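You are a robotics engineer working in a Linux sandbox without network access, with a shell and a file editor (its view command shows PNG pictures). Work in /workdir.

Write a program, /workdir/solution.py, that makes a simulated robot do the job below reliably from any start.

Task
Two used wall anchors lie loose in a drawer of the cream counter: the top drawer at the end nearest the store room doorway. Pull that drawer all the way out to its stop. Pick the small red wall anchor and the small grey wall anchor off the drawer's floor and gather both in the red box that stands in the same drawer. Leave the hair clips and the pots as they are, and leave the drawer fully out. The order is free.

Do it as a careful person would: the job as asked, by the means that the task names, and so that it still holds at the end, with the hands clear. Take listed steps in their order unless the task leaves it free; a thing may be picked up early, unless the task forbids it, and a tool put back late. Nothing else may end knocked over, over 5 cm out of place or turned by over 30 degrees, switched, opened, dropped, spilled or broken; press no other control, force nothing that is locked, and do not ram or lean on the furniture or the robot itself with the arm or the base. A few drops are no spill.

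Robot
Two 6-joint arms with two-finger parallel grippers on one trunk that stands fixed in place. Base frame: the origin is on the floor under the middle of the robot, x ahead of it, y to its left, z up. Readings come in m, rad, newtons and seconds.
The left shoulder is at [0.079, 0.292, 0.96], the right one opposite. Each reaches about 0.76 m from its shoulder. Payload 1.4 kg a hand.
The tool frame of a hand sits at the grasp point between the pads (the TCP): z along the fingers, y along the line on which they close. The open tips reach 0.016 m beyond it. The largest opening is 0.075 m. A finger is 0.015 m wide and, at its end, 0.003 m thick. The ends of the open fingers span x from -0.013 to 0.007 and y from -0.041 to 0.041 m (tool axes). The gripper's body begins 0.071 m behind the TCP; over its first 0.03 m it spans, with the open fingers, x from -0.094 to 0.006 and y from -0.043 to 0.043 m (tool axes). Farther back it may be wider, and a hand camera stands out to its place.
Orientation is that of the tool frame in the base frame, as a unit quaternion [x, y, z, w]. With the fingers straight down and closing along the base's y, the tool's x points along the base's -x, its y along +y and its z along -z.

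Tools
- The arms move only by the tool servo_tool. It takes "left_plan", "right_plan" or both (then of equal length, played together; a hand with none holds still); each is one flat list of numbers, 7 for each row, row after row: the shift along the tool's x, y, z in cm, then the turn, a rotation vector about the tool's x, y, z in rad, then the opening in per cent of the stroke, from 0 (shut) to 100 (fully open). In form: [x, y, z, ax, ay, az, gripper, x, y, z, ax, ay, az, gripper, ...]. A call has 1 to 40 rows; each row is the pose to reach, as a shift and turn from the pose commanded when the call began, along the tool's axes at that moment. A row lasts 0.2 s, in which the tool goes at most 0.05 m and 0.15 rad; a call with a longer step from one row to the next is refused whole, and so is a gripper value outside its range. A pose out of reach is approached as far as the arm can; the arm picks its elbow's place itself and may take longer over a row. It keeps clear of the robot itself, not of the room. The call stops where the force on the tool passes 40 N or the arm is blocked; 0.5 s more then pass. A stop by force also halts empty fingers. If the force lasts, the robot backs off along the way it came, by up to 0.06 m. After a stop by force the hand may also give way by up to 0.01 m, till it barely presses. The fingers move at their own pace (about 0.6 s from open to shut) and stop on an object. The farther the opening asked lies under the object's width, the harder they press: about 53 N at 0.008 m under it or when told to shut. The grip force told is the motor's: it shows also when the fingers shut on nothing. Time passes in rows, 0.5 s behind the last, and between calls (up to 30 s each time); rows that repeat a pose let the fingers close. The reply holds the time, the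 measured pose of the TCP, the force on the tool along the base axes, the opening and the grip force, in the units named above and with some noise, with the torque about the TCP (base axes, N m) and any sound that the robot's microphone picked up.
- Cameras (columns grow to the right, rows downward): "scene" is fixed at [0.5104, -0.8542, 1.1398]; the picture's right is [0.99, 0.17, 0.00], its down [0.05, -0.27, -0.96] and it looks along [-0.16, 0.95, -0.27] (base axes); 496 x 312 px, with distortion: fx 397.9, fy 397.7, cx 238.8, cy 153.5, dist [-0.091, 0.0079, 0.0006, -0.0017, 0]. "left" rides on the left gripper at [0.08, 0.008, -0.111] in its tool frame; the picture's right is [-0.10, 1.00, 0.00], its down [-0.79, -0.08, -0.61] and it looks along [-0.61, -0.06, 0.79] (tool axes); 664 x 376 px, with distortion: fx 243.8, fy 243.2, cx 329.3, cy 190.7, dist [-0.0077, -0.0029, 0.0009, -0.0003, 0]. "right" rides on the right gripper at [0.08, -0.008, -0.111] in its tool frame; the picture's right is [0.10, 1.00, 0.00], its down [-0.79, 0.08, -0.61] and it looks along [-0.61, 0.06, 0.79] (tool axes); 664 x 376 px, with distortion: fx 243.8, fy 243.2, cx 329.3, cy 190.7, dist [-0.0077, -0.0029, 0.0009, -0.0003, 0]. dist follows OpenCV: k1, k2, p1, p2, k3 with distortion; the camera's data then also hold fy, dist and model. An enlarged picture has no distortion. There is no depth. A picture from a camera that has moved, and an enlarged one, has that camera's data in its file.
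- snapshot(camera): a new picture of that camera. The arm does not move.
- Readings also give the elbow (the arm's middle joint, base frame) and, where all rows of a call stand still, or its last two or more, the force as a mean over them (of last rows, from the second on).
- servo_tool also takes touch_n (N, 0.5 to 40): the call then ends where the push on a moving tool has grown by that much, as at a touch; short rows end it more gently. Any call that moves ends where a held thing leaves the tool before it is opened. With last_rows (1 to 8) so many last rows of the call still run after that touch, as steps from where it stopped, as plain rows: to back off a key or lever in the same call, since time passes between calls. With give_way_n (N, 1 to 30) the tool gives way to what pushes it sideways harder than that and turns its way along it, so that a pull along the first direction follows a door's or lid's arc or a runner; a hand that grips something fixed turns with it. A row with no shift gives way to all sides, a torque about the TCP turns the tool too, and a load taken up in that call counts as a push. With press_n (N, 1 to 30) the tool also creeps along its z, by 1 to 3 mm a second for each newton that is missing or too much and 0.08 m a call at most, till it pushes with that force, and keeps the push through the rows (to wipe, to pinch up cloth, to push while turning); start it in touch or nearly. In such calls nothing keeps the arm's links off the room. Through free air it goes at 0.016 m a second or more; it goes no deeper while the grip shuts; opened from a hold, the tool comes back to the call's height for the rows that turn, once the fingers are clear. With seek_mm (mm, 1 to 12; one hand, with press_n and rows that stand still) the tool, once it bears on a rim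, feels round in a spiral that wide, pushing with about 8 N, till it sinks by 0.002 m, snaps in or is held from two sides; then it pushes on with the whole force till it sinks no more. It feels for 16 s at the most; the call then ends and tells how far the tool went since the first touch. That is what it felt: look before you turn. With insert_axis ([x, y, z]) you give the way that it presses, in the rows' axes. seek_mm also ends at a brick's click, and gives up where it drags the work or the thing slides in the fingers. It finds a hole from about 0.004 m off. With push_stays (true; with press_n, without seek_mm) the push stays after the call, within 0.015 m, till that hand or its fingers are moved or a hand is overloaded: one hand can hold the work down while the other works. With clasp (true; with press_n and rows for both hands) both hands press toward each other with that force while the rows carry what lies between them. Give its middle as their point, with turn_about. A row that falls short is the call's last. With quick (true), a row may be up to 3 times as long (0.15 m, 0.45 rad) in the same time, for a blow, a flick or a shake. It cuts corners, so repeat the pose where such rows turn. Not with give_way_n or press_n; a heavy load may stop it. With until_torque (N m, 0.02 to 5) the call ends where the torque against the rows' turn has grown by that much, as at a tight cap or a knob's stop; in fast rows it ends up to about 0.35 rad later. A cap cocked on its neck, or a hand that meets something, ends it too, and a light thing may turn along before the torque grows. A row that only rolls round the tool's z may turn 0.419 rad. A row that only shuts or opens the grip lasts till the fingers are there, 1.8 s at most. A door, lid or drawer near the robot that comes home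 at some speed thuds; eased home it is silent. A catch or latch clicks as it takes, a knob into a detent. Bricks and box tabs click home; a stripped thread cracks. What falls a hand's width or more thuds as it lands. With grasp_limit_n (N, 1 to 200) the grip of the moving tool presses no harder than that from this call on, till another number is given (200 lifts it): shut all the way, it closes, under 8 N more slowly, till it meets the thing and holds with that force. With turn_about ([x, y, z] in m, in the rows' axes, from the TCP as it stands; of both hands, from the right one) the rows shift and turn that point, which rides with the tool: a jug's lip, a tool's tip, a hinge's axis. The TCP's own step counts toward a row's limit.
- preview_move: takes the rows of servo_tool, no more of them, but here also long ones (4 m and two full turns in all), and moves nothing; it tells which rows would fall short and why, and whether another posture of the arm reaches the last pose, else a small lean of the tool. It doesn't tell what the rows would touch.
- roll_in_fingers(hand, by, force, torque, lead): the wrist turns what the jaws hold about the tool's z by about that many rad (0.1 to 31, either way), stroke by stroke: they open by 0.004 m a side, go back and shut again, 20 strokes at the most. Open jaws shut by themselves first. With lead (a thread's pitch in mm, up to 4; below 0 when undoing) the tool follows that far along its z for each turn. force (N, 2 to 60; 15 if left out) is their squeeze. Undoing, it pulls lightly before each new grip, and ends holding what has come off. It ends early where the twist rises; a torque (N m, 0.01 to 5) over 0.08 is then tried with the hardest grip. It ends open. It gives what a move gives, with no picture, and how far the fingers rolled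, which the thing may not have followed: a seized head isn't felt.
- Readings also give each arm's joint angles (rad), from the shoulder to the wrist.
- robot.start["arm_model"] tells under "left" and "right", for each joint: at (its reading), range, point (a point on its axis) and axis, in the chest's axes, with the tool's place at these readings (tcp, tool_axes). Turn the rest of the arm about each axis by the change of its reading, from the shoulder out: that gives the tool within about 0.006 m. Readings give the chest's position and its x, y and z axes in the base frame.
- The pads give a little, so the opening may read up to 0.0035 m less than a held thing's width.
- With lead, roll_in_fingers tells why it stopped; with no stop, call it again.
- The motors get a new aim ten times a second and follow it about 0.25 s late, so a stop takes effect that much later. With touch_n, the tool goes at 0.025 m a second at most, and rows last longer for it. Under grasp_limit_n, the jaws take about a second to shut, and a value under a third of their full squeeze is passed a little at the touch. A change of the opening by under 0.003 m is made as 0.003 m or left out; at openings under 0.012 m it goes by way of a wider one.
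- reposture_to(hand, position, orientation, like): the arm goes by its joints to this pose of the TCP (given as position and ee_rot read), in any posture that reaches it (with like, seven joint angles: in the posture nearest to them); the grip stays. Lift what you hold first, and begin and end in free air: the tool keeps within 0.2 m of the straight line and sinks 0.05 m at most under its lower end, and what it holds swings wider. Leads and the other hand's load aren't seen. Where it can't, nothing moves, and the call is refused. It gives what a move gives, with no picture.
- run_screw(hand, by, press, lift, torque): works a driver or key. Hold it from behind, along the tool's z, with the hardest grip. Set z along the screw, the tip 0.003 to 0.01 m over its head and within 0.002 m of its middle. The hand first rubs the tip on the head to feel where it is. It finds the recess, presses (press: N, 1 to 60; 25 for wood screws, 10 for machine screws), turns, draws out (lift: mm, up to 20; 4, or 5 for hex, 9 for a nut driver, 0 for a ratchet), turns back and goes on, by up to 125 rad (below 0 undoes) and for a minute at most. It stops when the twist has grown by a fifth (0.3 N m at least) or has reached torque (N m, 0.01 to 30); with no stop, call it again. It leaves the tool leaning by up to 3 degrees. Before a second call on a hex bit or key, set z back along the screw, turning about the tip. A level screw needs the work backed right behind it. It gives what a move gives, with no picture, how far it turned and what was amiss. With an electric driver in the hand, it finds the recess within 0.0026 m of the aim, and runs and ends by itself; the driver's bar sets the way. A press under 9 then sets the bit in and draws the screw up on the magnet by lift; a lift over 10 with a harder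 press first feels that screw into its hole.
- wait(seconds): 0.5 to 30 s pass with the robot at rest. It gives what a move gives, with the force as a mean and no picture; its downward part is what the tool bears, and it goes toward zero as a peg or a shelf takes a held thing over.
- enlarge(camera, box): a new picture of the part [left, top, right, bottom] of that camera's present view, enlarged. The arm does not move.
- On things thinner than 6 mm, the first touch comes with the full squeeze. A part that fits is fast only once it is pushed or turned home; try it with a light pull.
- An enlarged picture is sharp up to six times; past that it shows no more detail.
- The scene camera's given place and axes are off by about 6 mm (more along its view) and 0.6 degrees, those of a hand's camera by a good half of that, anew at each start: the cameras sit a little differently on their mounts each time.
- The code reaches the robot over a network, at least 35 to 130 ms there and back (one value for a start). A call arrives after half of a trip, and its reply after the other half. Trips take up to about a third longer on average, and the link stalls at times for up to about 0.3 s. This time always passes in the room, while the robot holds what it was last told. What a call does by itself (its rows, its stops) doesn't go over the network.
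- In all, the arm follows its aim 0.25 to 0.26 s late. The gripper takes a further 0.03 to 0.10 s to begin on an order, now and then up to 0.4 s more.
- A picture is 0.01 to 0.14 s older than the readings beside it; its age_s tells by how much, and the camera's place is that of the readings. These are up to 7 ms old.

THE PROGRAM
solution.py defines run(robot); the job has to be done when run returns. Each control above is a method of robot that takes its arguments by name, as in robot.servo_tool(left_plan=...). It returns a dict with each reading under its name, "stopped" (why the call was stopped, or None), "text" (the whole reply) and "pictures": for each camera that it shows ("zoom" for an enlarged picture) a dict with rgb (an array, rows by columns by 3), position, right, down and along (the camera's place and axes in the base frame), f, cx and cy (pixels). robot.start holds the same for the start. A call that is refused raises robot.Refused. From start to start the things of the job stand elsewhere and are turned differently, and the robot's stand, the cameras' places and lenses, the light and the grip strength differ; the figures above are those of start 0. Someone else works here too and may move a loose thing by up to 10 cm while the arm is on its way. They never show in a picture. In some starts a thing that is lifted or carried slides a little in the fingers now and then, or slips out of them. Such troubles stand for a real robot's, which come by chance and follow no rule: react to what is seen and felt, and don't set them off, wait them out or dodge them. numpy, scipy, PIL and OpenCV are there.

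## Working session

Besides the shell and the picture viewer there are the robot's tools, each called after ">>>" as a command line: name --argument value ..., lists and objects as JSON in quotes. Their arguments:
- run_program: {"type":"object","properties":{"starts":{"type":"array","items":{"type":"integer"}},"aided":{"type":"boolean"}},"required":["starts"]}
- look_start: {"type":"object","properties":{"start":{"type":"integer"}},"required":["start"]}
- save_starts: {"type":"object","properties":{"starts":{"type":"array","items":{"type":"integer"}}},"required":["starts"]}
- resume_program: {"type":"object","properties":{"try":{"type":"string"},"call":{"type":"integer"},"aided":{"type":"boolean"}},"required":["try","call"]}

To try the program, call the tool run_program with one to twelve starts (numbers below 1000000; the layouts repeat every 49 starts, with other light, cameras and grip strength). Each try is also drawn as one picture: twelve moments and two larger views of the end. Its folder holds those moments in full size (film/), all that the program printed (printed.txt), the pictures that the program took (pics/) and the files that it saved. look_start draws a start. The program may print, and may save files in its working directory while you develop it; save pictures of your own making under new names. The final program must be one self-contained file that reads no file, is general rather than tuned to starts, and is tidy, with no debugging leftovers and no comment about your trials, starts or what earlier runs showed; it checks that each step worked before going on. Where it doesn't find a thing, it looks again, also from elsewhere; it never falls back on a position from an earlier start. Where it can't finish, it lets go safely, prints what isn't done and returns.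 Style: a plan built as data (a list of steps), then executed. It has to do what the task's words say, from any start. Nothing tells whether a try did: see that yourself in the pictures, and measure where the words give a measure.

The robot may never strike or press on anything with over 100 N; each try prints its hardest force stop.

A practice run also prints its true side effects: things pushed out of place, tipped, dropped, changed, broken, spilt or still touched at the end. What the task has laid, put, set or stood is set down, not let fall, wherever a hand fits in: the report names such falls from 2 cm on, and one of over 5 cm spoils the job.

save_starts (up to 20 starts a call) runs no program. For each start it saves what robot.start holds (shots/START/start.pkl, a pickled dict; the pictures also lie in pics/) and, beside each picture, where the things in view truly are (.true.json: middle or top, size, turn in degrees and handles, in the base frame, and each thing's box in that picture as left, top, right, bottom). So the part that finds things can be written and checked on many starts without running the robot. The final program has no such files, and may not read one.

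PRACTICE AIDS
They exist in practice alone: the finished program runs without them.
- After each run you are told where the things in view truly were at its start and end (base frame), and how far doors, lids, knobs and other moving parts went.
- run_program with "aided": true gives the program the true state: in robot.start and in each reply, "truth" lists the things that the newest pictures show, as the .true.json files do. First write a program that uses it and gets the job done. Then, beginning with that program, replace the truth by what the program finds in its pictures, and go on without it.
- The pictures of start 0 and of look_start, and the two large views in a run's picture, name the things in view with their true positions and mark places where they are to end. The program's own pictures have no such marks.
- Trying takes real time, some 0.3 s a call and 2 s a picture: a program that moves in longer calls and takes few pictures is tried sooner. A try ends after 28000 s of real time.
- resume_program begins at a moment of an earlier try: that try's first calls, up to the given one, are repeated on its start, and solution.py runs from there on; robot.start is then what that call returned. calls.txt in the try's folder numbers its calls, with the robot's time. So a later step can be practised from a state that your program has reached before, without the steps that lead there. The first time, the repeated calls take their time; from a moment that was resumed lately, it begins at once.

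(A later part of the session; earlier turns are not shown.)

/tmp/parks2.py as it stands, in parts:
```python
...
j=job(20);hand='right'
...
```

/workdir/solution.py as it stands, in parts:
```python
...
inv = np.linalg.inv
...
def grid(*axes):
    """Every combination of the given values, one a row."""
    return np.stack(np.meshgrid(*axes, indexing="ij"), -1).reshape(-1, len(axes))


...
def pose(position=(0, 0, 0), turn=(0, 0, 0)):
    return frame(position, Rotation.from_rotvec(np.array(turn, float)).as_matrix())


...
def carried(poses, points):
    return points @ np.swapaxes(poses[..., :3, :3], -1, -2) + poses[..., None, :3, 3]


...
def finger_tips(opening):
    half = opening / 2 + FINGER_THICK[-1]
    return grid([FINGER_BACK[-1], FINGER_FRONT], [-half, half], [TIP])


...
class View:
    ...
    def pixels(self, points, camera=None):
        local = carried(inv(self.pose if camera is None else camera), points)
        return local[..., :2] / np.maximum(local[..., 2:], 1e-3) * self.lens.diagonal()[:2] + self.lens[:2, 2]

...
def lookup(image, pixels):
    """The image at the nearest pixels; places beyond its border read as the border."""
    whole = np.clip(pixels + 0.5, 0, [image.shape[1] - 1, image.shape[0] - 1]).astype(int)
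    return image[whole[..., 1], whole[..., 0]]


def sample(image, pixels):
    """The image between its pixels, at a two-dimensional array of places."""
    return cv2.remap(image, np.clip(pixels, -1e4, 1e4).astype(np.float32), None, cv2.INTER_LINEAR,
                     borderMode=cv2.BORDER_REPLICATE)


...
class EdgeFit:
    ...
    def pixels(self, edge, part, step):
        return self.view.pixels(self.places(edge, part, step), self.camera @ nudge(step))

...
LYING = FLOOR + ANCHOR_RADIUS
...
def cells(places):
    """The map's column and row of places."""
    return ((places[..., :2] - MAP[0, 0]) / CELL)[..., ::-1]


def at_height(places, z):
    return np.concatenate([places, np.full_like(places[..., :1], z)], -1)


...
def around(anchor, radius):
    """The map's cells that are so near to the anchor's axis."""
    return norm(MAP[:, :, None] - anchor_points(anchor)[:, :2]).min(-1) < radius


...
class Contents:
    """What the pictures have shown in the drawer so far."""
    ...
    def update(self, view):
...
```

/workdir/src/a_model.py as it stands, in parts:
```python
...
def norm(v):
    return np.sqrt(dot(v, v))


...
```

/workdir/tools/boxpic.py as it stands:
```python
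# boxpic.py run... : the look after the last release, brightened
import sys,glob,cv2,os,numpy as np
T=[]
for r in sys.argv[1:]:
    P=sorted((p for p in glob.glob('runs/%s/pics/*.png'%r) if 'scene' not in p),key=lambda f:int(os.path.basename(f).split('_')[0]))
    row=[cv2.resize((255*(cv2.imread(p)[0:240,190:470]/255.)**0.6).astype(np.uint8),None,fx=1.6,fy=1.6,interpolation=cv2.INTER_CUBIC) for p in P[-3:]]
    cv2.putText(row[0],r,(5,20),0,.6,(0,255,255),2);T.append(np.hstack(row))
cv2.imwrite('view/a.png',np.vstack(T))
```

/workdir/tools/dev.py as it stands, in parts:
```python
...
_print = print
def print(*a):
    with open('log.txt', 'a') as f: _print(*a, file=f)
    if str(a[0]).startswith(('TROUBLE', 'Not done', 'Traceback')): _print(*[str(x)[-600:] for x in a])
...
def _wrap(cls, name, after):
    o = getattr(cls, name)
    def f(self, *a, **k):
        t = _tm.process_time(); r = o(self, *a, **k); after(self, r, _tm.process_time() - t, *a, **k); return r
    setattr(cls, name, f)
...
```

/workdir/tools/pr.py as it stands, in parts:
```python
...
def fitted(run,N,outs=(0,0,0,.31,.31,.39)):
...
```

View /workdir/view/a.png

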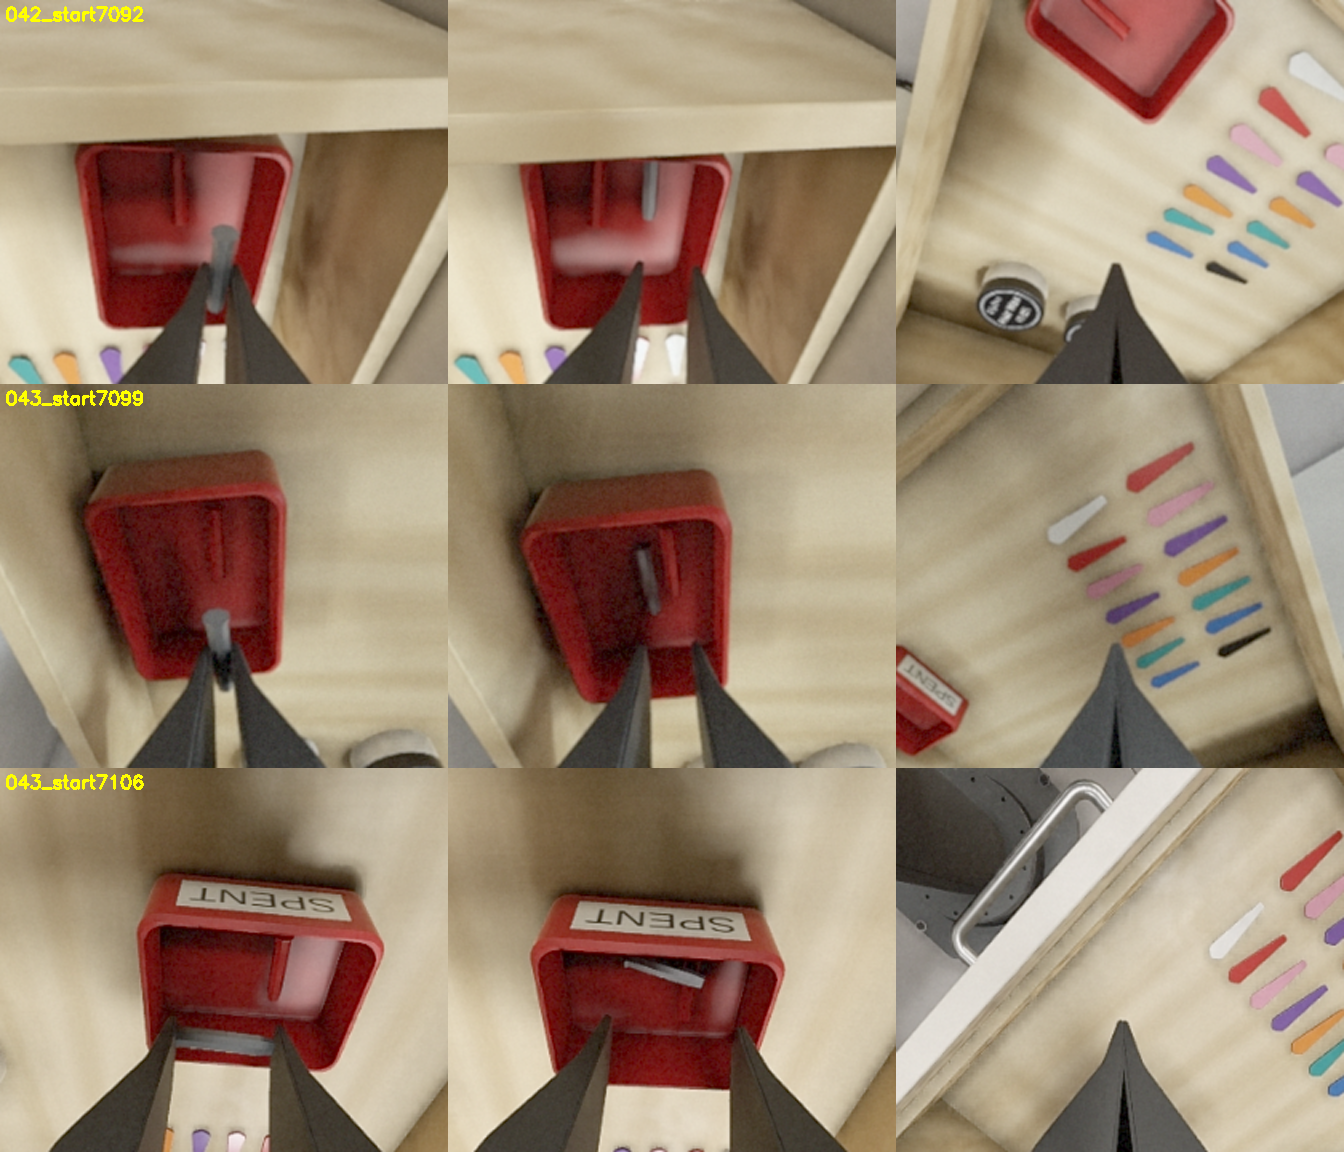

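>>> run_program --starts '[7109,7110,7111,7112,7113,7114,7115,7116,7117,7118,7119,7120]'

```text
start 7109: the program ran to its end; ended at 297 s after 83 calls; force stops 0; side effects: countera was not taken as far as it goes; picture: runs/044_start7109/film.png
truly, at the start (base frame, m): grooming counter far right top drawer middle [0.678, 0.325, 0.729], slid to 0.0 (shut 0.0, open 0.39); hair brush middle [0.457, 0.405, 0.895], turned -43.0 degrees; hair roller middle [0.092, 0.757, 0.912], turned -135.0 degrees; hair dryer middle [0.565, 0.618, 0.918], turned -45.0 degrees; hair roller middle [0.269, 0.856, 0.938], turned -135.0 degrees; hair roller middle [0.035, 0.813, 0.912], turned -135.0 degrees; heated roller set middle [0.191, 0.884, 0.912], turned -45.0 degrees; hair roller middle [0.233, 0.891, 0.938], turned -135.0 degrees; roller set lid middle [0.204, 0.897, 0.974], turned to -0.0 degrees (shut 0.0, open 105.0)
truly, at the end (base frame, m): grooming counter far right top drawer middle [0.463, 0.11, 0.729], slid to 0.3039 (shut 0.0, open 0.39); spent battery box middle [0.474, -0.01, 0.719], turned 120.0 degrees; wall anchor middle [0.64, 0.13, 0.7], turned -45.0 degrees; hair brush middle [0.457, 0.405, 0.895], turned -43.0 degrees; hair roller middle [0.092, 0.757, 0.912], turned -135.0 degrees; hair dryer middle [0.565, 0.618, 0.918], turned -45.0 degrees; hair clip middle [0.405, 0.203, 0.699], turned -47.0 degrees; hair clip middle [0.427, 0.225, 0.699], turned -43.0 degrees; hair clip middle [0.385, 0.182, 0.699], turned -46.0 degrees; hair clip middle [0.364, 0.161, 0.699], turned -45.0 degrees; hair roller middle [0.035, 0.813, 0.912], turned -135.0 degrees
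truly, parts that move: grooming counter far right top drawer slides from 0 (shut) to 390 (open) mm: 0 at the start, 0 to 304.8 on the way, 303.9 at the end; roller set lid turns from 0 (shut) to 105 (open) degrees: -0 at the start, -0 to -0 on the way, -0 at the end; grooming counter far right second drawer slides from 0 (shut) to 390 (open) mm: 0 at the start, 0 to 0 on the way, 0 at the end; pink toothbrush button slides from 0 (shut) to 3 (open) mm: -0 at the start, -0 to -0 on the way, -0 at the end; blue toothbrush button slides from 0 (shut) to 3 (open) mm: -0 at the start, -0 to -0 on the way, -0 at the end
Not done: bring the drawer to its stop (the robot's own frame stands in the drawer's way)
Not done: put the grey anchor in the box (there is no room to take the anchor)

start 7110: the program ran to its end; ended at 230 s after 78 calls; force stops 0; side effects: none; picture: runs/044_start7110/film.png
truly, at the start (base frame, m): grooming counter far right top drawer middle [0.759, 0.05, 0.729], slid to 0.0 (shut 0.0, open 0.39); hair brush middle [0.66, 0.262, 0.895], turned -88.0 degrees
truly, at the end (base frame, m): grooming counter far right top drawer middle [0.371, 0.05, 0.729], slid to 0.3884 (shut 0.0, open 0.39); wall anchor middle [0.364, 0.049, 0.703], turned 64.0 degrees; spent battery box middle [0.361, 0.037, 0.719], turned 63.0 degrees; wall anchor middle [0.339, 0.018, 0.703], turned 157.0 degrees; hair clip middle [0.327, 0.213, 0.699], turned -90.0 degrees; hair clip middle [0.358, 0.215, 0.699], turned -91.0 degrees; hair clip middle [0.387, 0.215, 0.699], turned -91.0 degrees; hair clip middle [0.417, 0.214, 0.699], turned -90.0 degrees; hair clip middle [0.327, 0.138, 0.699], turned -87.0 degrees
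truly, parts that move: grooming counter far right top drawer slides from 0 (shut) to 390 (open) mm: 0 at the start, 0 to 390 on the way, 388.4 at the end; grooming counter far right second drawer slides from 0 (shut) to 390 (open) mm: 0 at the start, 0 to 0 on the way, 0 at the end

start 7111: the program ran to its end; ended at 216 s after 73 calls; force stops 0; side effects: none; picture: runs/044_start7111/film.png
truly, at the start (base frame, m): grooming counter far right top drawer middle [0.809, 0.05, 0.729], slid to 0.0 (shut 0.0, open 0.39); hair brush middle [0.71, 0.262, 0.895], turned -88.0 degrees
truly, at the end (base frame, m): grooming counter far right top drawer middle [0.42, 0.05, 0.729], slid to 0.3894 (shut 0.0, open 0.39); wall anchor middle [0.325, -0.056, 0.703], turned 100.0 degrees; spent battery box middle [0.333, -0.063, 0.719], turned -58.0 degrees; wall anchor middle [0.348, -0.073, 0.703], turned -74.0 degrees
truly, parts that move: grooming counter far right top drawer slides from 0 (shut) to 390 (open) mm: 0 at the start, 0 to 390 on the way, 389.4 at the end; grooming counter far right second drawer slides from 0 (shut) to 390 (open) mm: 0 at the start, 0 to 0 on the way, 0 at the end; pink toothbrush button slides from 0 (shut) to 3 (open) mm: -0 at the start, -0 to -0 on the way, -0 at the end; blue toothbrush button slides from 0 (shut) to 3 (open) mm: -0 at the start, -0 to -0 on the way, -0 at the end

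start 7112: the program ran to its end; ended at 275 s after 97 calls; force stops 0; side effects: none; picture: runs/044_start7112/film.png
truly, at the start (base frame, m): grooming counter far right top drawer middle [0.809, 0.05, 0.729], slid to 0.0 (shut 0.0, open 0.39); hair brush middle [0.71, 0.262, 0.895], turned -88.0 degrees
truly, at the end (base frame, m): grooming counter far right top drawer middle [0.419, 0.05, 0.729], slid to 0.3898 (shut 0.0, open 0.39); spent battery box middle [0.328, -0.078, 0.719], turned 105.0 degrees; wall anchor middle [0.342, -0.09, 0.703], turned -92.0 degrees
truly, parts that move: grooming counter far right top drawer slides from 0 (shut) to 390 (open) mm: 0 at the start, 0 to 390 on the way, 389.8 at the end; grooming counter far right second drawer slides from 0 (shut) to 390 (open) mm: 0 at the start, 0 to 0 on the way, 0 at the end; pink toothbrush button slides from 0 (shut) to 3 (open) mm: -0 at the start, -0 to -0 on the way, -0 at the end

start 7113: the program ran to its end; ended at 216 s after 75 calls; force stops 0; side effects: none; picture: runs/044_start7113/film.png
truly, at the start (base frame, m): grooming counter far right top drawer middle [0.859, 0.05, 0.729], slid to 0.0 (shut 0.0, open 0.39); hair brush middle [0.76, 0.262, 0.895], turned -88.0 degrees
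truly, at the end (base frame, m): grooming counter far right top drawer middle [0.47, 0.05, 0.729], slid to 0.3897 (shut 0.0, open 0.39); wall anchor middle [0.362, -0.095, 0.703], turned -87.0 degrees; spent battery box middle [0.364, -0.107, 0.719], turned -86.0 degrees; wall anchor middle [0.374, -0.117, 0.703], turned -86.0 degrees; hair clip middle [0.345, 0.129, 0.699], turned -90.0 degrees
truly, parts that move: grooming counter far right top drawer slides from 0 (shut) to 390 (open) mm: 0 at the start, 0 to 390 on the way, 389.7 at the end; grooming counter far right second drawer slides from 0 (shut) to 390 (open) mm: 0 at the start, 0 to 0 on the way, 0 at the end; pink toothbrush button slides from 0 (shut) to 3 (open) mm: -0 at the start, -0 to -0 on the way, -0 at the end

start 7114: the program ran to its end; ended at 239 s after 78 calls; force stops 0; side effects: none; picture: runs/044_start7114/film.png
truly, at the start (base frame, m): grooming counter far right top drawer middle [0.809, 0.05, 0.729], slid to 0.0 (shut 0.0, open 0.39); hair brush middle [0.71, 0.262, 0.895], turned -88.0 degrees; electric toothbrush middle [0.79, -0.05, 0.988], turned -90.0 degrees
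truly, at the end (base frame, m): grooming counter far right top drawer middle [0.419, 0.05, 0.729], slid to 0.39 (shut 0.0, open 0.39); wall anchor middle [0.347, -0.09, 0.703], turned -125.0 degrees; spent battery box middle [0.337, -0.098, 0.719], turned 42.0 degrees; wall anchor middle [0.316, -0.099, 0.703], turned 53.0 degrees; hair clip middle [0.295, 0.154, 0.699], turned -90.0 degrees; hair clip middle [0.326, 0.155, 0.699], turned -91.0 degrees
truly, parts that move: grooming counter far right top drawer slides from 0 (shut) to 390 (open) mm: 0 at the start, 0 to 390 on the way, 390 at the end; grooming counter far right second drawer slides from 0 (shut) to 390 (open) mm: 0 at the start, 0 to 0 on the way, 0 at the end; pink toothbrush button slides from 0 (shut) to 3 (open) mm: -0 at the start, -0 to -0 on the way, -0 at the end

start 7115: the program ran to its end; ended at 239 s after 78 calls; force stops 0; side effects: none; picture: runs/044_start7115/film.png
truly, at the start (base frame, m): grooming counter far right top drawer middle [0.809, 0.05, 0.729], slid to 0.0 (shut 0.0, open 0.39)
truly, at the end (base frame, m): grooming counter far right top drawer middle [0.419, 0.05, 0.729], slid to 0.3898 (shut 0.0, open 0.39); wall anchor middle [0.336, -0.085, 0.703], turned -105.0 degrees; spent battery box middle [0.331, -0.096, 0.719], turned -134.0 degrees; wall anchor middle [0.314, -0.101, 0.703], turned -101.0 degrees; hair clip middle [0.295, 0.185, 0.699], turned -90.0 degrees; hair clip middle [0.326, 0.187, 0.699], turned -91.0 degrees; hair clip middle [0.355, 0.187, 0.699], turned -91.0 degrees; hair clip middle [0.384, 0.203, 0.699], turned -83.0 degrees; hair clip middle [0.415, 0.185, 0.699], turned -91.0 degrees; hair clip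 middle [0.295, 0.11, 0.699], turned -87.0 degrees
truly, parts that move: grooming counter far right top drawer slides from 0 (shut) to 390 (open) mm: 0 at the start, 0 to 390 on the way, 389.8 at the end; grooming counter far right second drawer slides from 0 (shut) to 390 (open) mm: 0 at the start, 0 to 0 on the way, 0 at the end; pink toothbrush button slides from 0 (shut) to 3 (open) mm: -0 at the start, -0 to -0 on the way, -0 at the end

start 7116: the program ran to its end; ended at 219 s after 75 calls; force stops 0; side effects: none; picture: runs/044_start7116/film.png
truly, at the start (base frame, m): grooming counter far right top drawer middle [0.809, 0.05, 0.729], slid to 0.0 (shut 0.0, open 0.39); hair brush middle [0.71, 0.262, 0.895], turned -88.0 degrees
truly, at the end (base frame, m): grooming counter far right top drawer middle [0.419, 0.05, 0.729], slid to 0.3898 (shut 0.0, open 0.39); wall anchor middle [0.339, -0.04, 0.703], turned 76.0 degrees; spent battery box middle [0.332, -0.038, 0.719], turned -18.0 degrees; wall anchor middle [0.316, -0.046, 0.703], turned 71.0 degrees
truly, parts that move: grooming counter far right top drawer slides from 0 (shut) to 390 (open) mm: 0 at the start, 0 to 390 on the way, 389.8 at the end; grooming counter far right second drawer slides from 0 (shut) to 390 (open) mm: 0 at the start, 0 to 0 on the way, 0 at the end; pink toothbrush button slides from 0 (shut) to 3 (open) mm: -0 at the start, -0 to -0 on the way, -0 at the end

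start 7117: the program ran to its end; ended at 228 s after 77 calls; force stops 0; side effects: none; picture: runs/044_start7117/film.png
truly, at the start (base frame, m): grooming counter far right top drawer middle [0.859, 0.1, 0.729], slid to 0.0 (shut 0.0, open 0.39)
truly, at the end (base frame, m): grooming counter far right top drawer middle [0.469, 0.1, 0.729], slid to 0.3899 (shut 0.0, open 0.39); spent battery box middle [0.413, 0.007, 0.719], turned 88.0 degrees; hair clip middle [0.345, 0.193, 0.699], turned -90.0 degrees; hair clip middle [0.376, 0.195, 0.699], turned -91.0 degrees; hair clip middle [0.405, 0.195, 0.699], turned -91.0 degrees; hair clip middle [0.435, 0.194, 0.699], turned -90.0 degrees
truly, parts that move: grooming counter far right top drawer slides from 0 (shut) to 390 (open) mm: 0 at the start, 0 to 390 on the way, 389.9 at the end; grooming counter far right second drawer slides from 0 (shut) to 390 (open) mm: 0 at the start, 0 to 0 on the way, 0 at the end; pink toothbrush button slides from 0 (shut) to 3 (open) mm: -0 at the start, -0 to -0 on the way, -0 at the end

start 7118: the program ran to its end; ended at 273 s after 89 calls; force stops 0; side effects: none; picture: runs/044_start7118/film.png
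truly, at the start (base frame, m): grooming counter far right top drawer middle [0.809, 0.05, 0.729], slid to 0.0 (shut 0.0, open 0.39); hair brush middle [0.71, 0.262, 0.895], turned -88.0 degrees
truly, at the end (base frame, m): grooming counter far right top drawer middle [0.42, 0.05, 0.729], slid to 0.3893 (shut 0.0, open 0.39); wall anchor middle [0.448, -0.083, 0.703], turned -166.0 degrees; spent battery box middle [0.446, -0.096, 0.719], turned 104.0 degrees; wall anchor middle [0.437, -0.11, 0.703], turned 14.0 degrees; hair clip middle [0.411, 0.215, 0.699], turned -91.0 degrees; hair clip middle [0.44, 0.215, 0.699], turned -91.0 degrees; hair clip middle [0.38, 0.138, 0.699], turned -87.0 degrees
truly, parts that move: grooming counter far right top drawer slides from 0 (shut) to 390 (open) mm: 0 at the start, 0 to 390 on the way, 389.3 at the end; grooming counter far right second drawer slides from 0 (shut) to 390 (open) mm: 0 at the start, 0 to 0 on the way, 0 at the end; pink toothbrush button slides from 0 (shut) to 3 (open) mm: -0 at the start, -0 to -0 on the way, -0 at the end

start 7119: the program ran to its end; ended at 271 s after 91 calls; force stops 0; side effects: none; picture: runs/044_start7119/film.png
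truly, at the start (base frame, m): grooming counter far right top drawer middle [0.859, 0.05, 0.729], slid to 0.0 (shut 0.0, open 0.39)
truly, at the end (base frame, m): grooming counter far right top drawer middle [0.469, 0.05, 0.729], slid to 0.3897 (shut 0.0, open 0.39); wall anchor middle [0.369, -0.07, 0.703], turned -91.0 degrees; spent battery box middle [0.383, -0.057, 0.719], turned -91.0 degrees; wall anchor middle [0.405, -0.071, 0.703], turned 88.0 degrees
truly, parts that move: grooming counter far right top drawer slides from 0 (shut) to 390 (open) mm: 0 at the start, 0 to 390 on the way, 389.7 at the end; grooming counter far right second drawer slides from 0 (shut) to 390 (open) mm: 0 at the start, 0 to 0 on the way, 0 at the end; pink toothbrush button slides from 0 (shut) to 3 (open) mm: -0 at the start, -0 to -0 on the way, -0 at the end

start 7120: the program ran to its end; ended at 216 s after 75 calls; force stops 0; side effects: none; picture: runs/044_start7120/film.png
truly, at the start (base frame, m): grooming counter far right top drawer middle [0.859, 0.0, 0.729], slid to 0.0 (shut 0.0, open 0.39)
truly, at the end (base frame, m): grooming counter far right top drawer middle [0.47, 0.0, 0.729], slid to 0.3896 (shut 0.0, open 0.39); wall anchor middle [0.415, -0.134, 0.703], turned -69.0 degrees; spent battery box middle [0.391, -0.126, 0.719], turned -160.0 degrees; wall anchor middle [0.37, -0.149, 0.703], turned -75.0 degrees
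truly, parts that move: grooming counter far right top drawer slides from 0 (shut) to 390 (open) mm: 0 at the start, 0 to 390 on the way, 389.6 at the end; grooming counter far right second drawer slides from 0 (shut) to 390 (open) mm: 0 at the start, 0 to 0 on the way, 0 at the end; pink toothbrush button slides from 0 (shut) to 3 (open) mm: -0 at the start, -0 to -0 on the way, -0 at the end; blue toothbrush button slides from 0 (shut) to 3 (open) mm: -0 at the start, -0 to -0 on the way, -0 at the end
```

```bash
cd /workdir && python tools/boxpic.py 044_start7112 044_start7117 && python - <<'E'
import glob,cv2,os,numpy as np
for r,n in ('044_start7115','b'),('044_start7109','c'):
    P=sorted((p for p in glob.glob('runs/%s/pics/*.png'%r) if 'scene' not in p and not os.path.basename(p).startswith('000')),key=lambda f:int(os.path.basename(f).split('_')[0]))
    P=P[5:]
    T=[]
    for p in P:
        im=(255*(cv2.imread(p)[0:250,170:490]/255.)**0.7).astype(np.uint8);cv2.putText(im,os.path.basename(p),(3,14),0,.5,(0,255,255),1);T.append(im)
    while len(T)%4:T.append(0*T[0])
    cv2.imwrite('view/%s.png'%n,np.vstack([np.hstack(T[i:i+4]) for i in range(0,len(T),4)]))
E
```

```text
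(no output)
```

View /workdir/view/a.png

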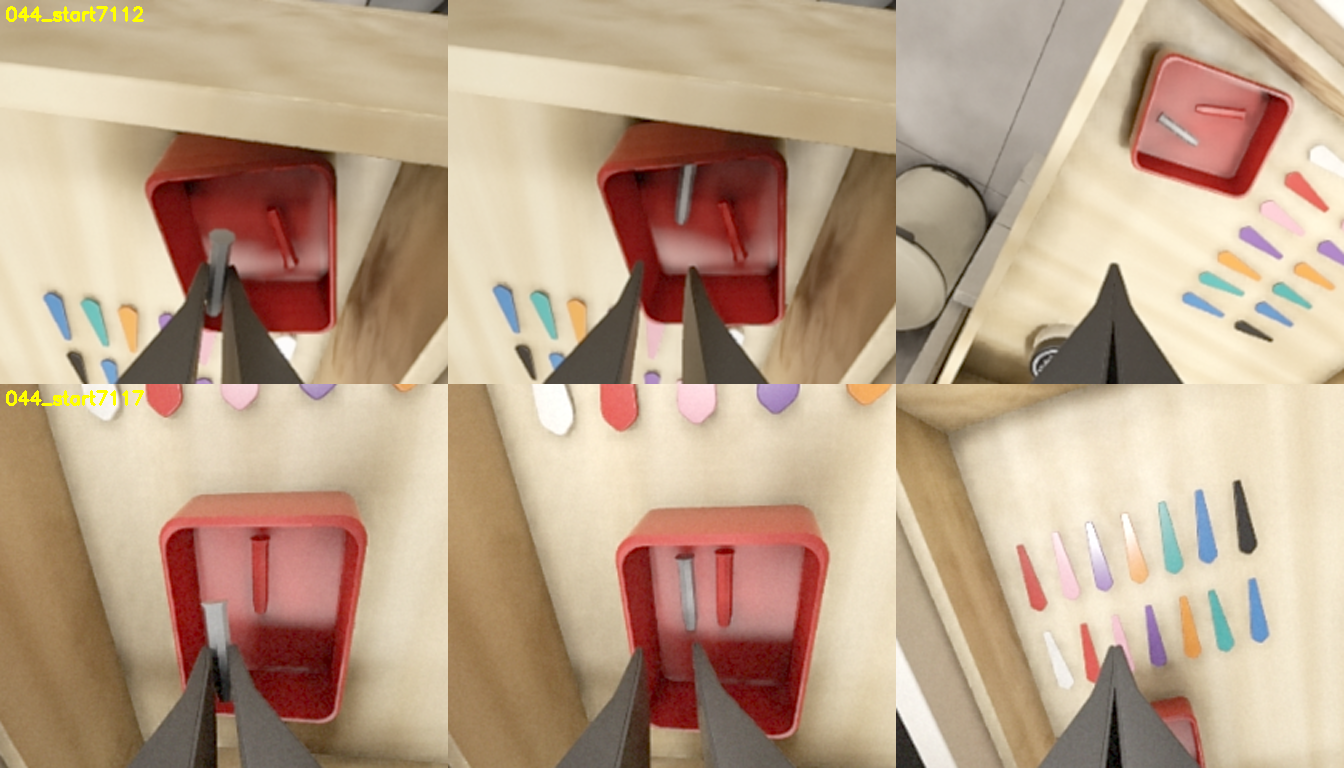

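View /workdir/view/b.png

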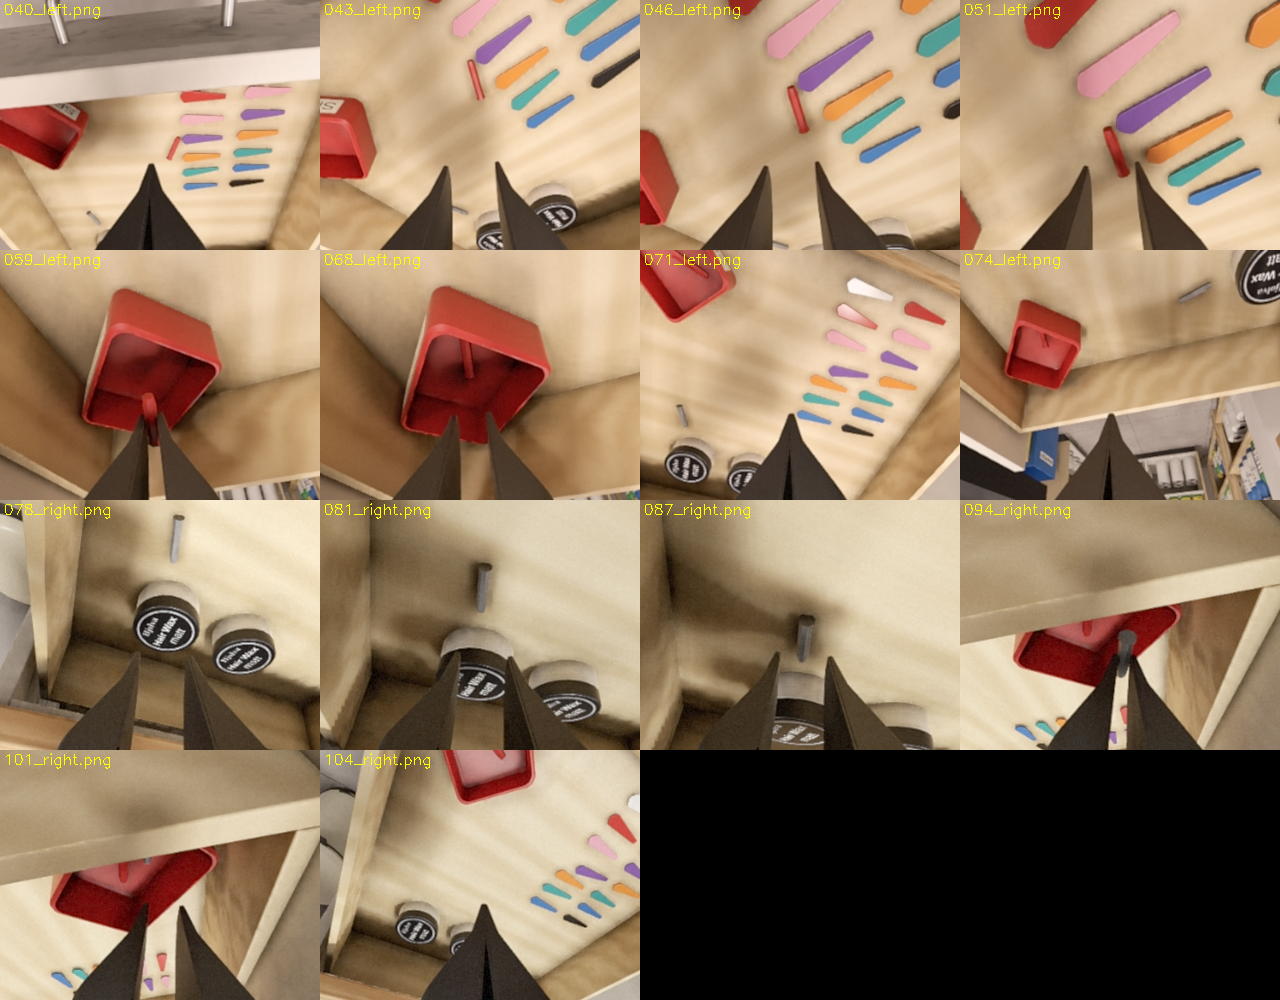

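```bash
cd /workdir && ls tools; sed -n 1,5p tools/prog.py | head -3; cat tools/build.sh; cat tools/dev.py | head -120; cut -c1-80 runs/044_start7115/calls.txt | sed -n 20,48p
```

```text
boxpic.py
build.sh
bundle.py
cache.py
dev.py
dev2.py
ed.py
endpic.py
f.sh
final.sh
fit0.py
g.sh
geo.py
lg.sh
lib0.py
mock.py
mont.py
mv.py
mv2.py
pr.py
prog.py
replay.py
rp.py
sm.py
t1.py
t10.py
t11.py
t12.py
t13.py
t14.py
t15.py
t16.py
t17.py
t18.py
t19.py
t2.py
t20.py
t21.py
t22.py
t23.py
t24.py
t25.py
t26.py
t27.py
t28.py
t3.py
t30.py
t31.py
t32.py
t33.py
t4.py
t40.py
t41.py
t42.py
t43.py
t44.py
t45.py
t46.py
t47.py
t48.py
t49.py
t5.py
t6.py
t7.py
t8.py
t9.py
x1.py
x2.py
"""Pull the top drawer of the cream counter out to its stop and gather its two wall anchors in its red box.

The arms' readings are off by several degrees, so each hand picture is fitted to the counter's edges; the fits
#!/bin/bash
# build.sh [devtail]
cd /workdir; cat src/[a-y]_*.py > tools/prog.py
if [ -n "$1" ]; then cat tools/prog.py "$@" > solution.py; fi


# ======== dev tail
import pickle as _pk, time as _tm, traceback as _tb
np.set_printoptions(precision=1, suppress=True, linewidth=220)
_print = print
def print(*a):
    with open('log.txt', 'a') as f: _print(*a, file=f)
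    if str(a[0]).startswith(('TROUBLE', 'Not done', 'Traceback')): _print(*[str(x)[-600:] for x in a])
def _slim(rep):
    return {k: v for k, v in rep.items() if k != 'arm_model'}
class _Log:
    def __init__(s, robot):
        s.r = robot; s.start = robot.start; s.Refused = robot.Refused; s.n = 0; s.save('start', {}, robot.start)
    def save(s, name, kw, rep):
        _pk.dump((name, kw, _slim(rep)), open(f'call{s.n:03d}.pkl', 'wb')); s.n += 1
        if 'truth' in rep: s.truth = rep['truth']
    def __getattr__(s, name):
        def f(**kw):
            rep = getattr(s.r, name)(**kw); s.save(name, kw, rep); return rep
        return f
def _wrap(cls, name, after):
    o = getattr(cls, name)
    def f(self, *a, **k):
        t = _tm.process_time(); r = o(self, *a, **k); after(self, r, _tm.process_time() - t, *a, **k); return r
    setattr(cls, name, f)
def _who():
    return '<'.join(f.name for f in _tb.extract_stack()[::-1] if f.name in Job.__dict__ or f.name in('settle','travel','back_off','grip','park'))
def _play(j, r, t, hand, legs, *a, **k):
    T = j.tool(hand); A = j.aimed(hand)
    print(f"#{j.robot.n-1} t{j.reply['clock']:.0f} {hand[0]} {_who()} legs{len(legs)} at", (T[:3, 3] + [j.estimate.out, 0, 0]) * 1000, 'lag', (T - A)[:3, 3] * 1000, '%.1fd' % np.degrees(norm(between(T, A)[3:])),
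          'F', np.array(j.reply[hand + '_ft_force']), 'w %.1f' % (1000 * j.width(hand)), r or '', [k for k in j.reply if 'reach' in k or 'meet' in k or 'sound' in k or 'heard' in k] or '')
def _truth(j):
    out = []
    D = [t for t in j.robot.start.get('truth', []) if 'far right top drawer' in t['name']]
    if not D: return ''
    a = -np.array(D[0]['axis']); a /= norm(a); A = np.array([a, np.cross(UP, a), UP]).T; o = np.array(D[0]['handles'][0]) * [1, 1, 0]
    d = [t['now'] for t in j.robot.truth if 'far right top drawer' in t['name']]
    d = d[0] if d else j.estimate.out
    for t in j.robot.truth:
        if 'anchor' in t['name'] or 'spent' in t['name']:
            X = A.T @ (np.array(t['centre']) - o) + [d, 0, 0]
            out.append('%s(%.0f %.0f %.0f y%.0f)' % (t['name'][0], *(X * 1000), (t['yaw'] - np.degrees(np.arctan2(a[1], a[0]))) % 180))
    return 'TRUE out %.1f ' % (d * 1000) + ' '.join(out)
def _look(j, r, t, hand):
    v = j.last_view[hand]; c = j.contents; f = v.fit
    print(f"#{j.robot.n-1} LOOK {hand[0]} {r} {f.found}/{f.expected} chi{f.surprise:.0f} step", f.step[:3] * 1000, np.degrees(f.step[3:6]), 'out %.1f' % (1000 * j.estimate.out), 
          '' if c.box is None else 'box(%.0f %.0f y%.0f)' % (c.box[0] * 1000, c.box[1] * 1000, np.degrees(c.box[2]) % 180),
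          *['%s(%.0f %.0f y%.0f n%d)' % (k, *(a.centre * 1000), np.degrees(a.angle) % 180, a.sightings) for k, a in c.anchors.items() if a], 'pots', np.ravel(c.pots) * 1000, _truth(j), '%.1fs' % t)
    _pk.dump(dict(hand=hand, pose=v.pose, out=v.out, mount=j.estimate.mount[hand], w=j.width(hand), fitted=r), open(f'look{j.robot.n-1:03d}.pkl', 'wb'))
_wrap(Hands, 'play', _play); _wrap(Hands, 'look', _look)
_wrap(Job, 'plan_grasp', lambda j, r, t, *a: r and print('  GRASP', r.hand, 'yaw,lean,roll', j.note[:3], 'off', j.note[3:] * 1000, 'open', r.pinch.opening, 'cost %.2f' % r.cost, '' if r.sweep is None else r.sweep * 1000, 'z %.1f' % (r.pose[2, 3] * 1000), '%.1fs' % t))
_wrap(Job, 'plan_release', lambda j, r, t: print('  RELEASE', j.note[:2] * 1000, j.note[2:], 'z %.1f' % (r[2, 3] * 1000), '%.1fs' % t))
_run = run
def run(robot):
    try: _run(_Log(robot))
    except Exception: print(_tb.format_exc())
_os = open_side
def open_side(anchor, things):
    r = _os(anchor, things)
    if norm(r) > 0 and not np.array_equal(r, getattr(open_side, 'last', None)): print('  ASIDE', anchor.centre * 1000, r * 4)
    open_side.last = r
    return r
20 61.7 s servo_tool
21 64.7 s servo_tool
22 69.8 s servo_tool
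23 72.0 s servo_tool
24 74.3 s servo_tool
25 76.5 s servo_tool
26 78.8 s servo_tool
27 83.7 s servo_tool
28 83.8 s snapshot
29 91.4 s servo_tool
30 91.6 s snapshot
31 96.7 s servo_tool
32 96.8 s snapshot
33 102.1 s servo_tool
34 105.2 s servo_tool
35 107.0 s servo_tool
36 107.2 s snapshot
37 111.1 s servo_tool
38 113.1 s servo_tool
39 115.4 s servo_tool
40 119.9 s servo_tool
41 125.1 s servo_tool
42 125.3 s snapshot
43 129.0 s servo_tool
44 131.8 s servo_tool
45 133.6 s servo_tool
46 135.5 s servo_tool
47 137.6 s servo_tool
48 140.2 s servo_tool
```

```bash
cd /workdir && tools/build.sh && md5sum solution.py && cat > tools/clipmap.py <<'E'
"""clipmap.py RUN N colour: the floor round the anchor in the last three of N views, the clutter, and the fingertips"""
import sys;sys.path.insert(0,'tools')
from pr import *
c=Contents();T=[];col=sys.argv[3]
for v in fitted(sys.argv[1],int(sys.argv[2])):
    if v.out>.15: c.update(v)
    a=c.anchors[col]
    print(os.path.basename(v.L['f']),v.L['ok'],v.L['w'],'eye',(v.pose[:3,3]+[v.out,0,0])*1000,a and (a.centre*1000,np.degrees(a.angle)))
    if a is None: continue
    s=np.arange(-.045,.045,.00025);P=grid(s,s).reshape(len(s),len(s),2)+a.centre
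    im=sample(v.rgb[...,::-1].copy(),v.pixels(at_height(P-[v.out,0],LYING)))
    for m,k in (c.clutter,(0,255,0)),(around(a,.011),(255,0,0)):
        cv2.drawContours(im,cv2.findContours(lookup(m,cells(P)).astype(np.uint8),cv2.RETR_LIST,cv2.CHAIN_APPROX_NONE)[0],-1,k,1)
    tips=carried(v.pose@inv(v.L['mount']),finger_tips(v.L['w']))[:,:2]+[v.out,0]
    for p in (tips-P[0,0])/.00025: cv2.circle(im,(int(p[1]),int(p[0])),3,(0,255,255),-1)
    T.append(im)
cv2.imwrite('view/a.png',np.hstack(T[-4:]))
E
python tools/clipmap.py 044_start7115 9 red
```

```text
aec7611cc4c68688b35251dcf8bed9a7  solution.py
002_left.png True 0.0751 eye [-426.5   46.2 1111. ] None
003_right.png True 0.0751 eye [-364.9 -195.9 1094.3] None
009_left.png True 0.028 eye [-140.2   72.1  927. ] None
024_left.png True 0.028 eye [-47.4  81.8 906.9] None
027_left.png True 0 eye [   5.2    7.1 1016. ] (array([192.3,  19.6]), np.float64(156.8286574157409))
040_left.png True 0 eye [ -8.3   9.7 993.2] (array([192.2,  19.6]), np.float64(156.534273572089))
043_left.png True 0.02 eye [109.2  83.1 941.9] (array([192.3,  19.5]), np.float64(156.4933743513432))
046_left.png True 0.02 eye [112.9  80.5 873. ] (array([192.9,  19.7]), np.float64(156.49693914447204))
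051_left.png True 0.02 eye [112.1  82.3 823.5] (array([190.9,  19.3]), np.float64(153.69381738815494))
```

View /workdir/view/a.png

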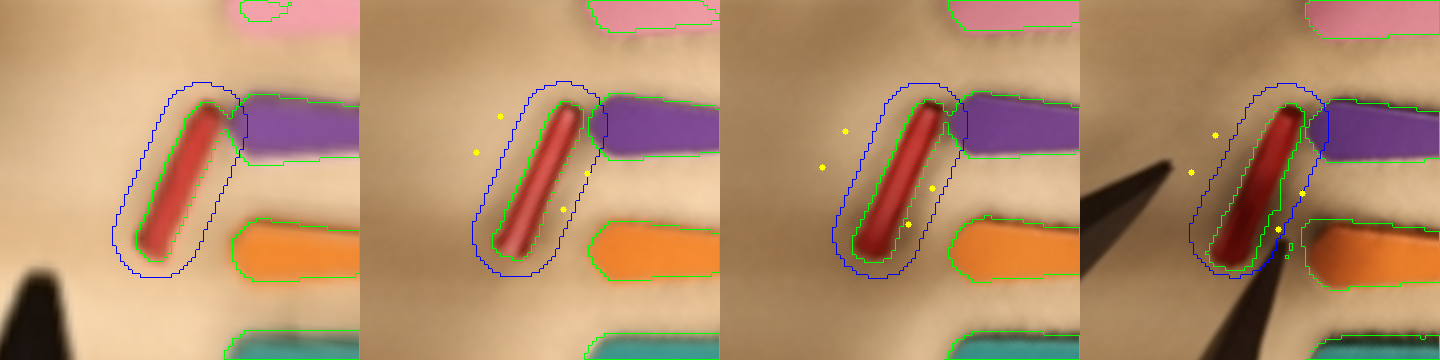

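```bash
cd /workdir && cat > tools/devclip.py <<'E'


# ======== clip tracker
_seen = []
def _clips(j, r, t, hand):
    d = [t['now'] for t in j.robot.truth if 'far right top drawer' in t['name']]
    if not d or d[0] < 0.38: return
    for t in j.robot.truth:
        if 'clip' in t['name']:
            p = np.array([t['centre'][0] + d[0], t['centre'][1], t['yaw']])
            old = [s for s in _seen if abs(s[0][0] - p[0]) < 0.014 and abs(s[0][1] - p[1]) < 0.036]
            if old: old[0][1] = p
            else: _seen.append([p, p])
_wrap(Hands, 'look', _clips)
_run2 = run
def run(robot):
    _run2(robot)
    _print('CLIPS', len(_seen), [(np.round(1000 * (b - a)[:2]).tolist(), round((b[2] - a[2] + 180) % 360 - 180)) for a, b in _seen if norm((b - a)[:2]) > 0.0025 or abs(b[2] - a[2]) > 2])
    _print(*[l for l in open('log.txt') if 'GRASP' in l], sep='')
E
grep -n "note" src/e_task.py; tools/build.sh tools/dev.py tools/devclip.py; python -c "print([s for s in range(8000,8400) if s%49==10],[s for s in range(8000,8400) if s%49==27])"
```

```text
273:                    self.note = self.tries[k]  # DEV
417:                self.note = self.note if k is None else np.r_[tries[k], 1000 * above, limit]  # DEV
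[8046, 8095, 8144, 8193, 8242, 8291, 8340, 8389] [8014, 8063, 8112, 8161, 8210, 8259, 8308, 8357]
```

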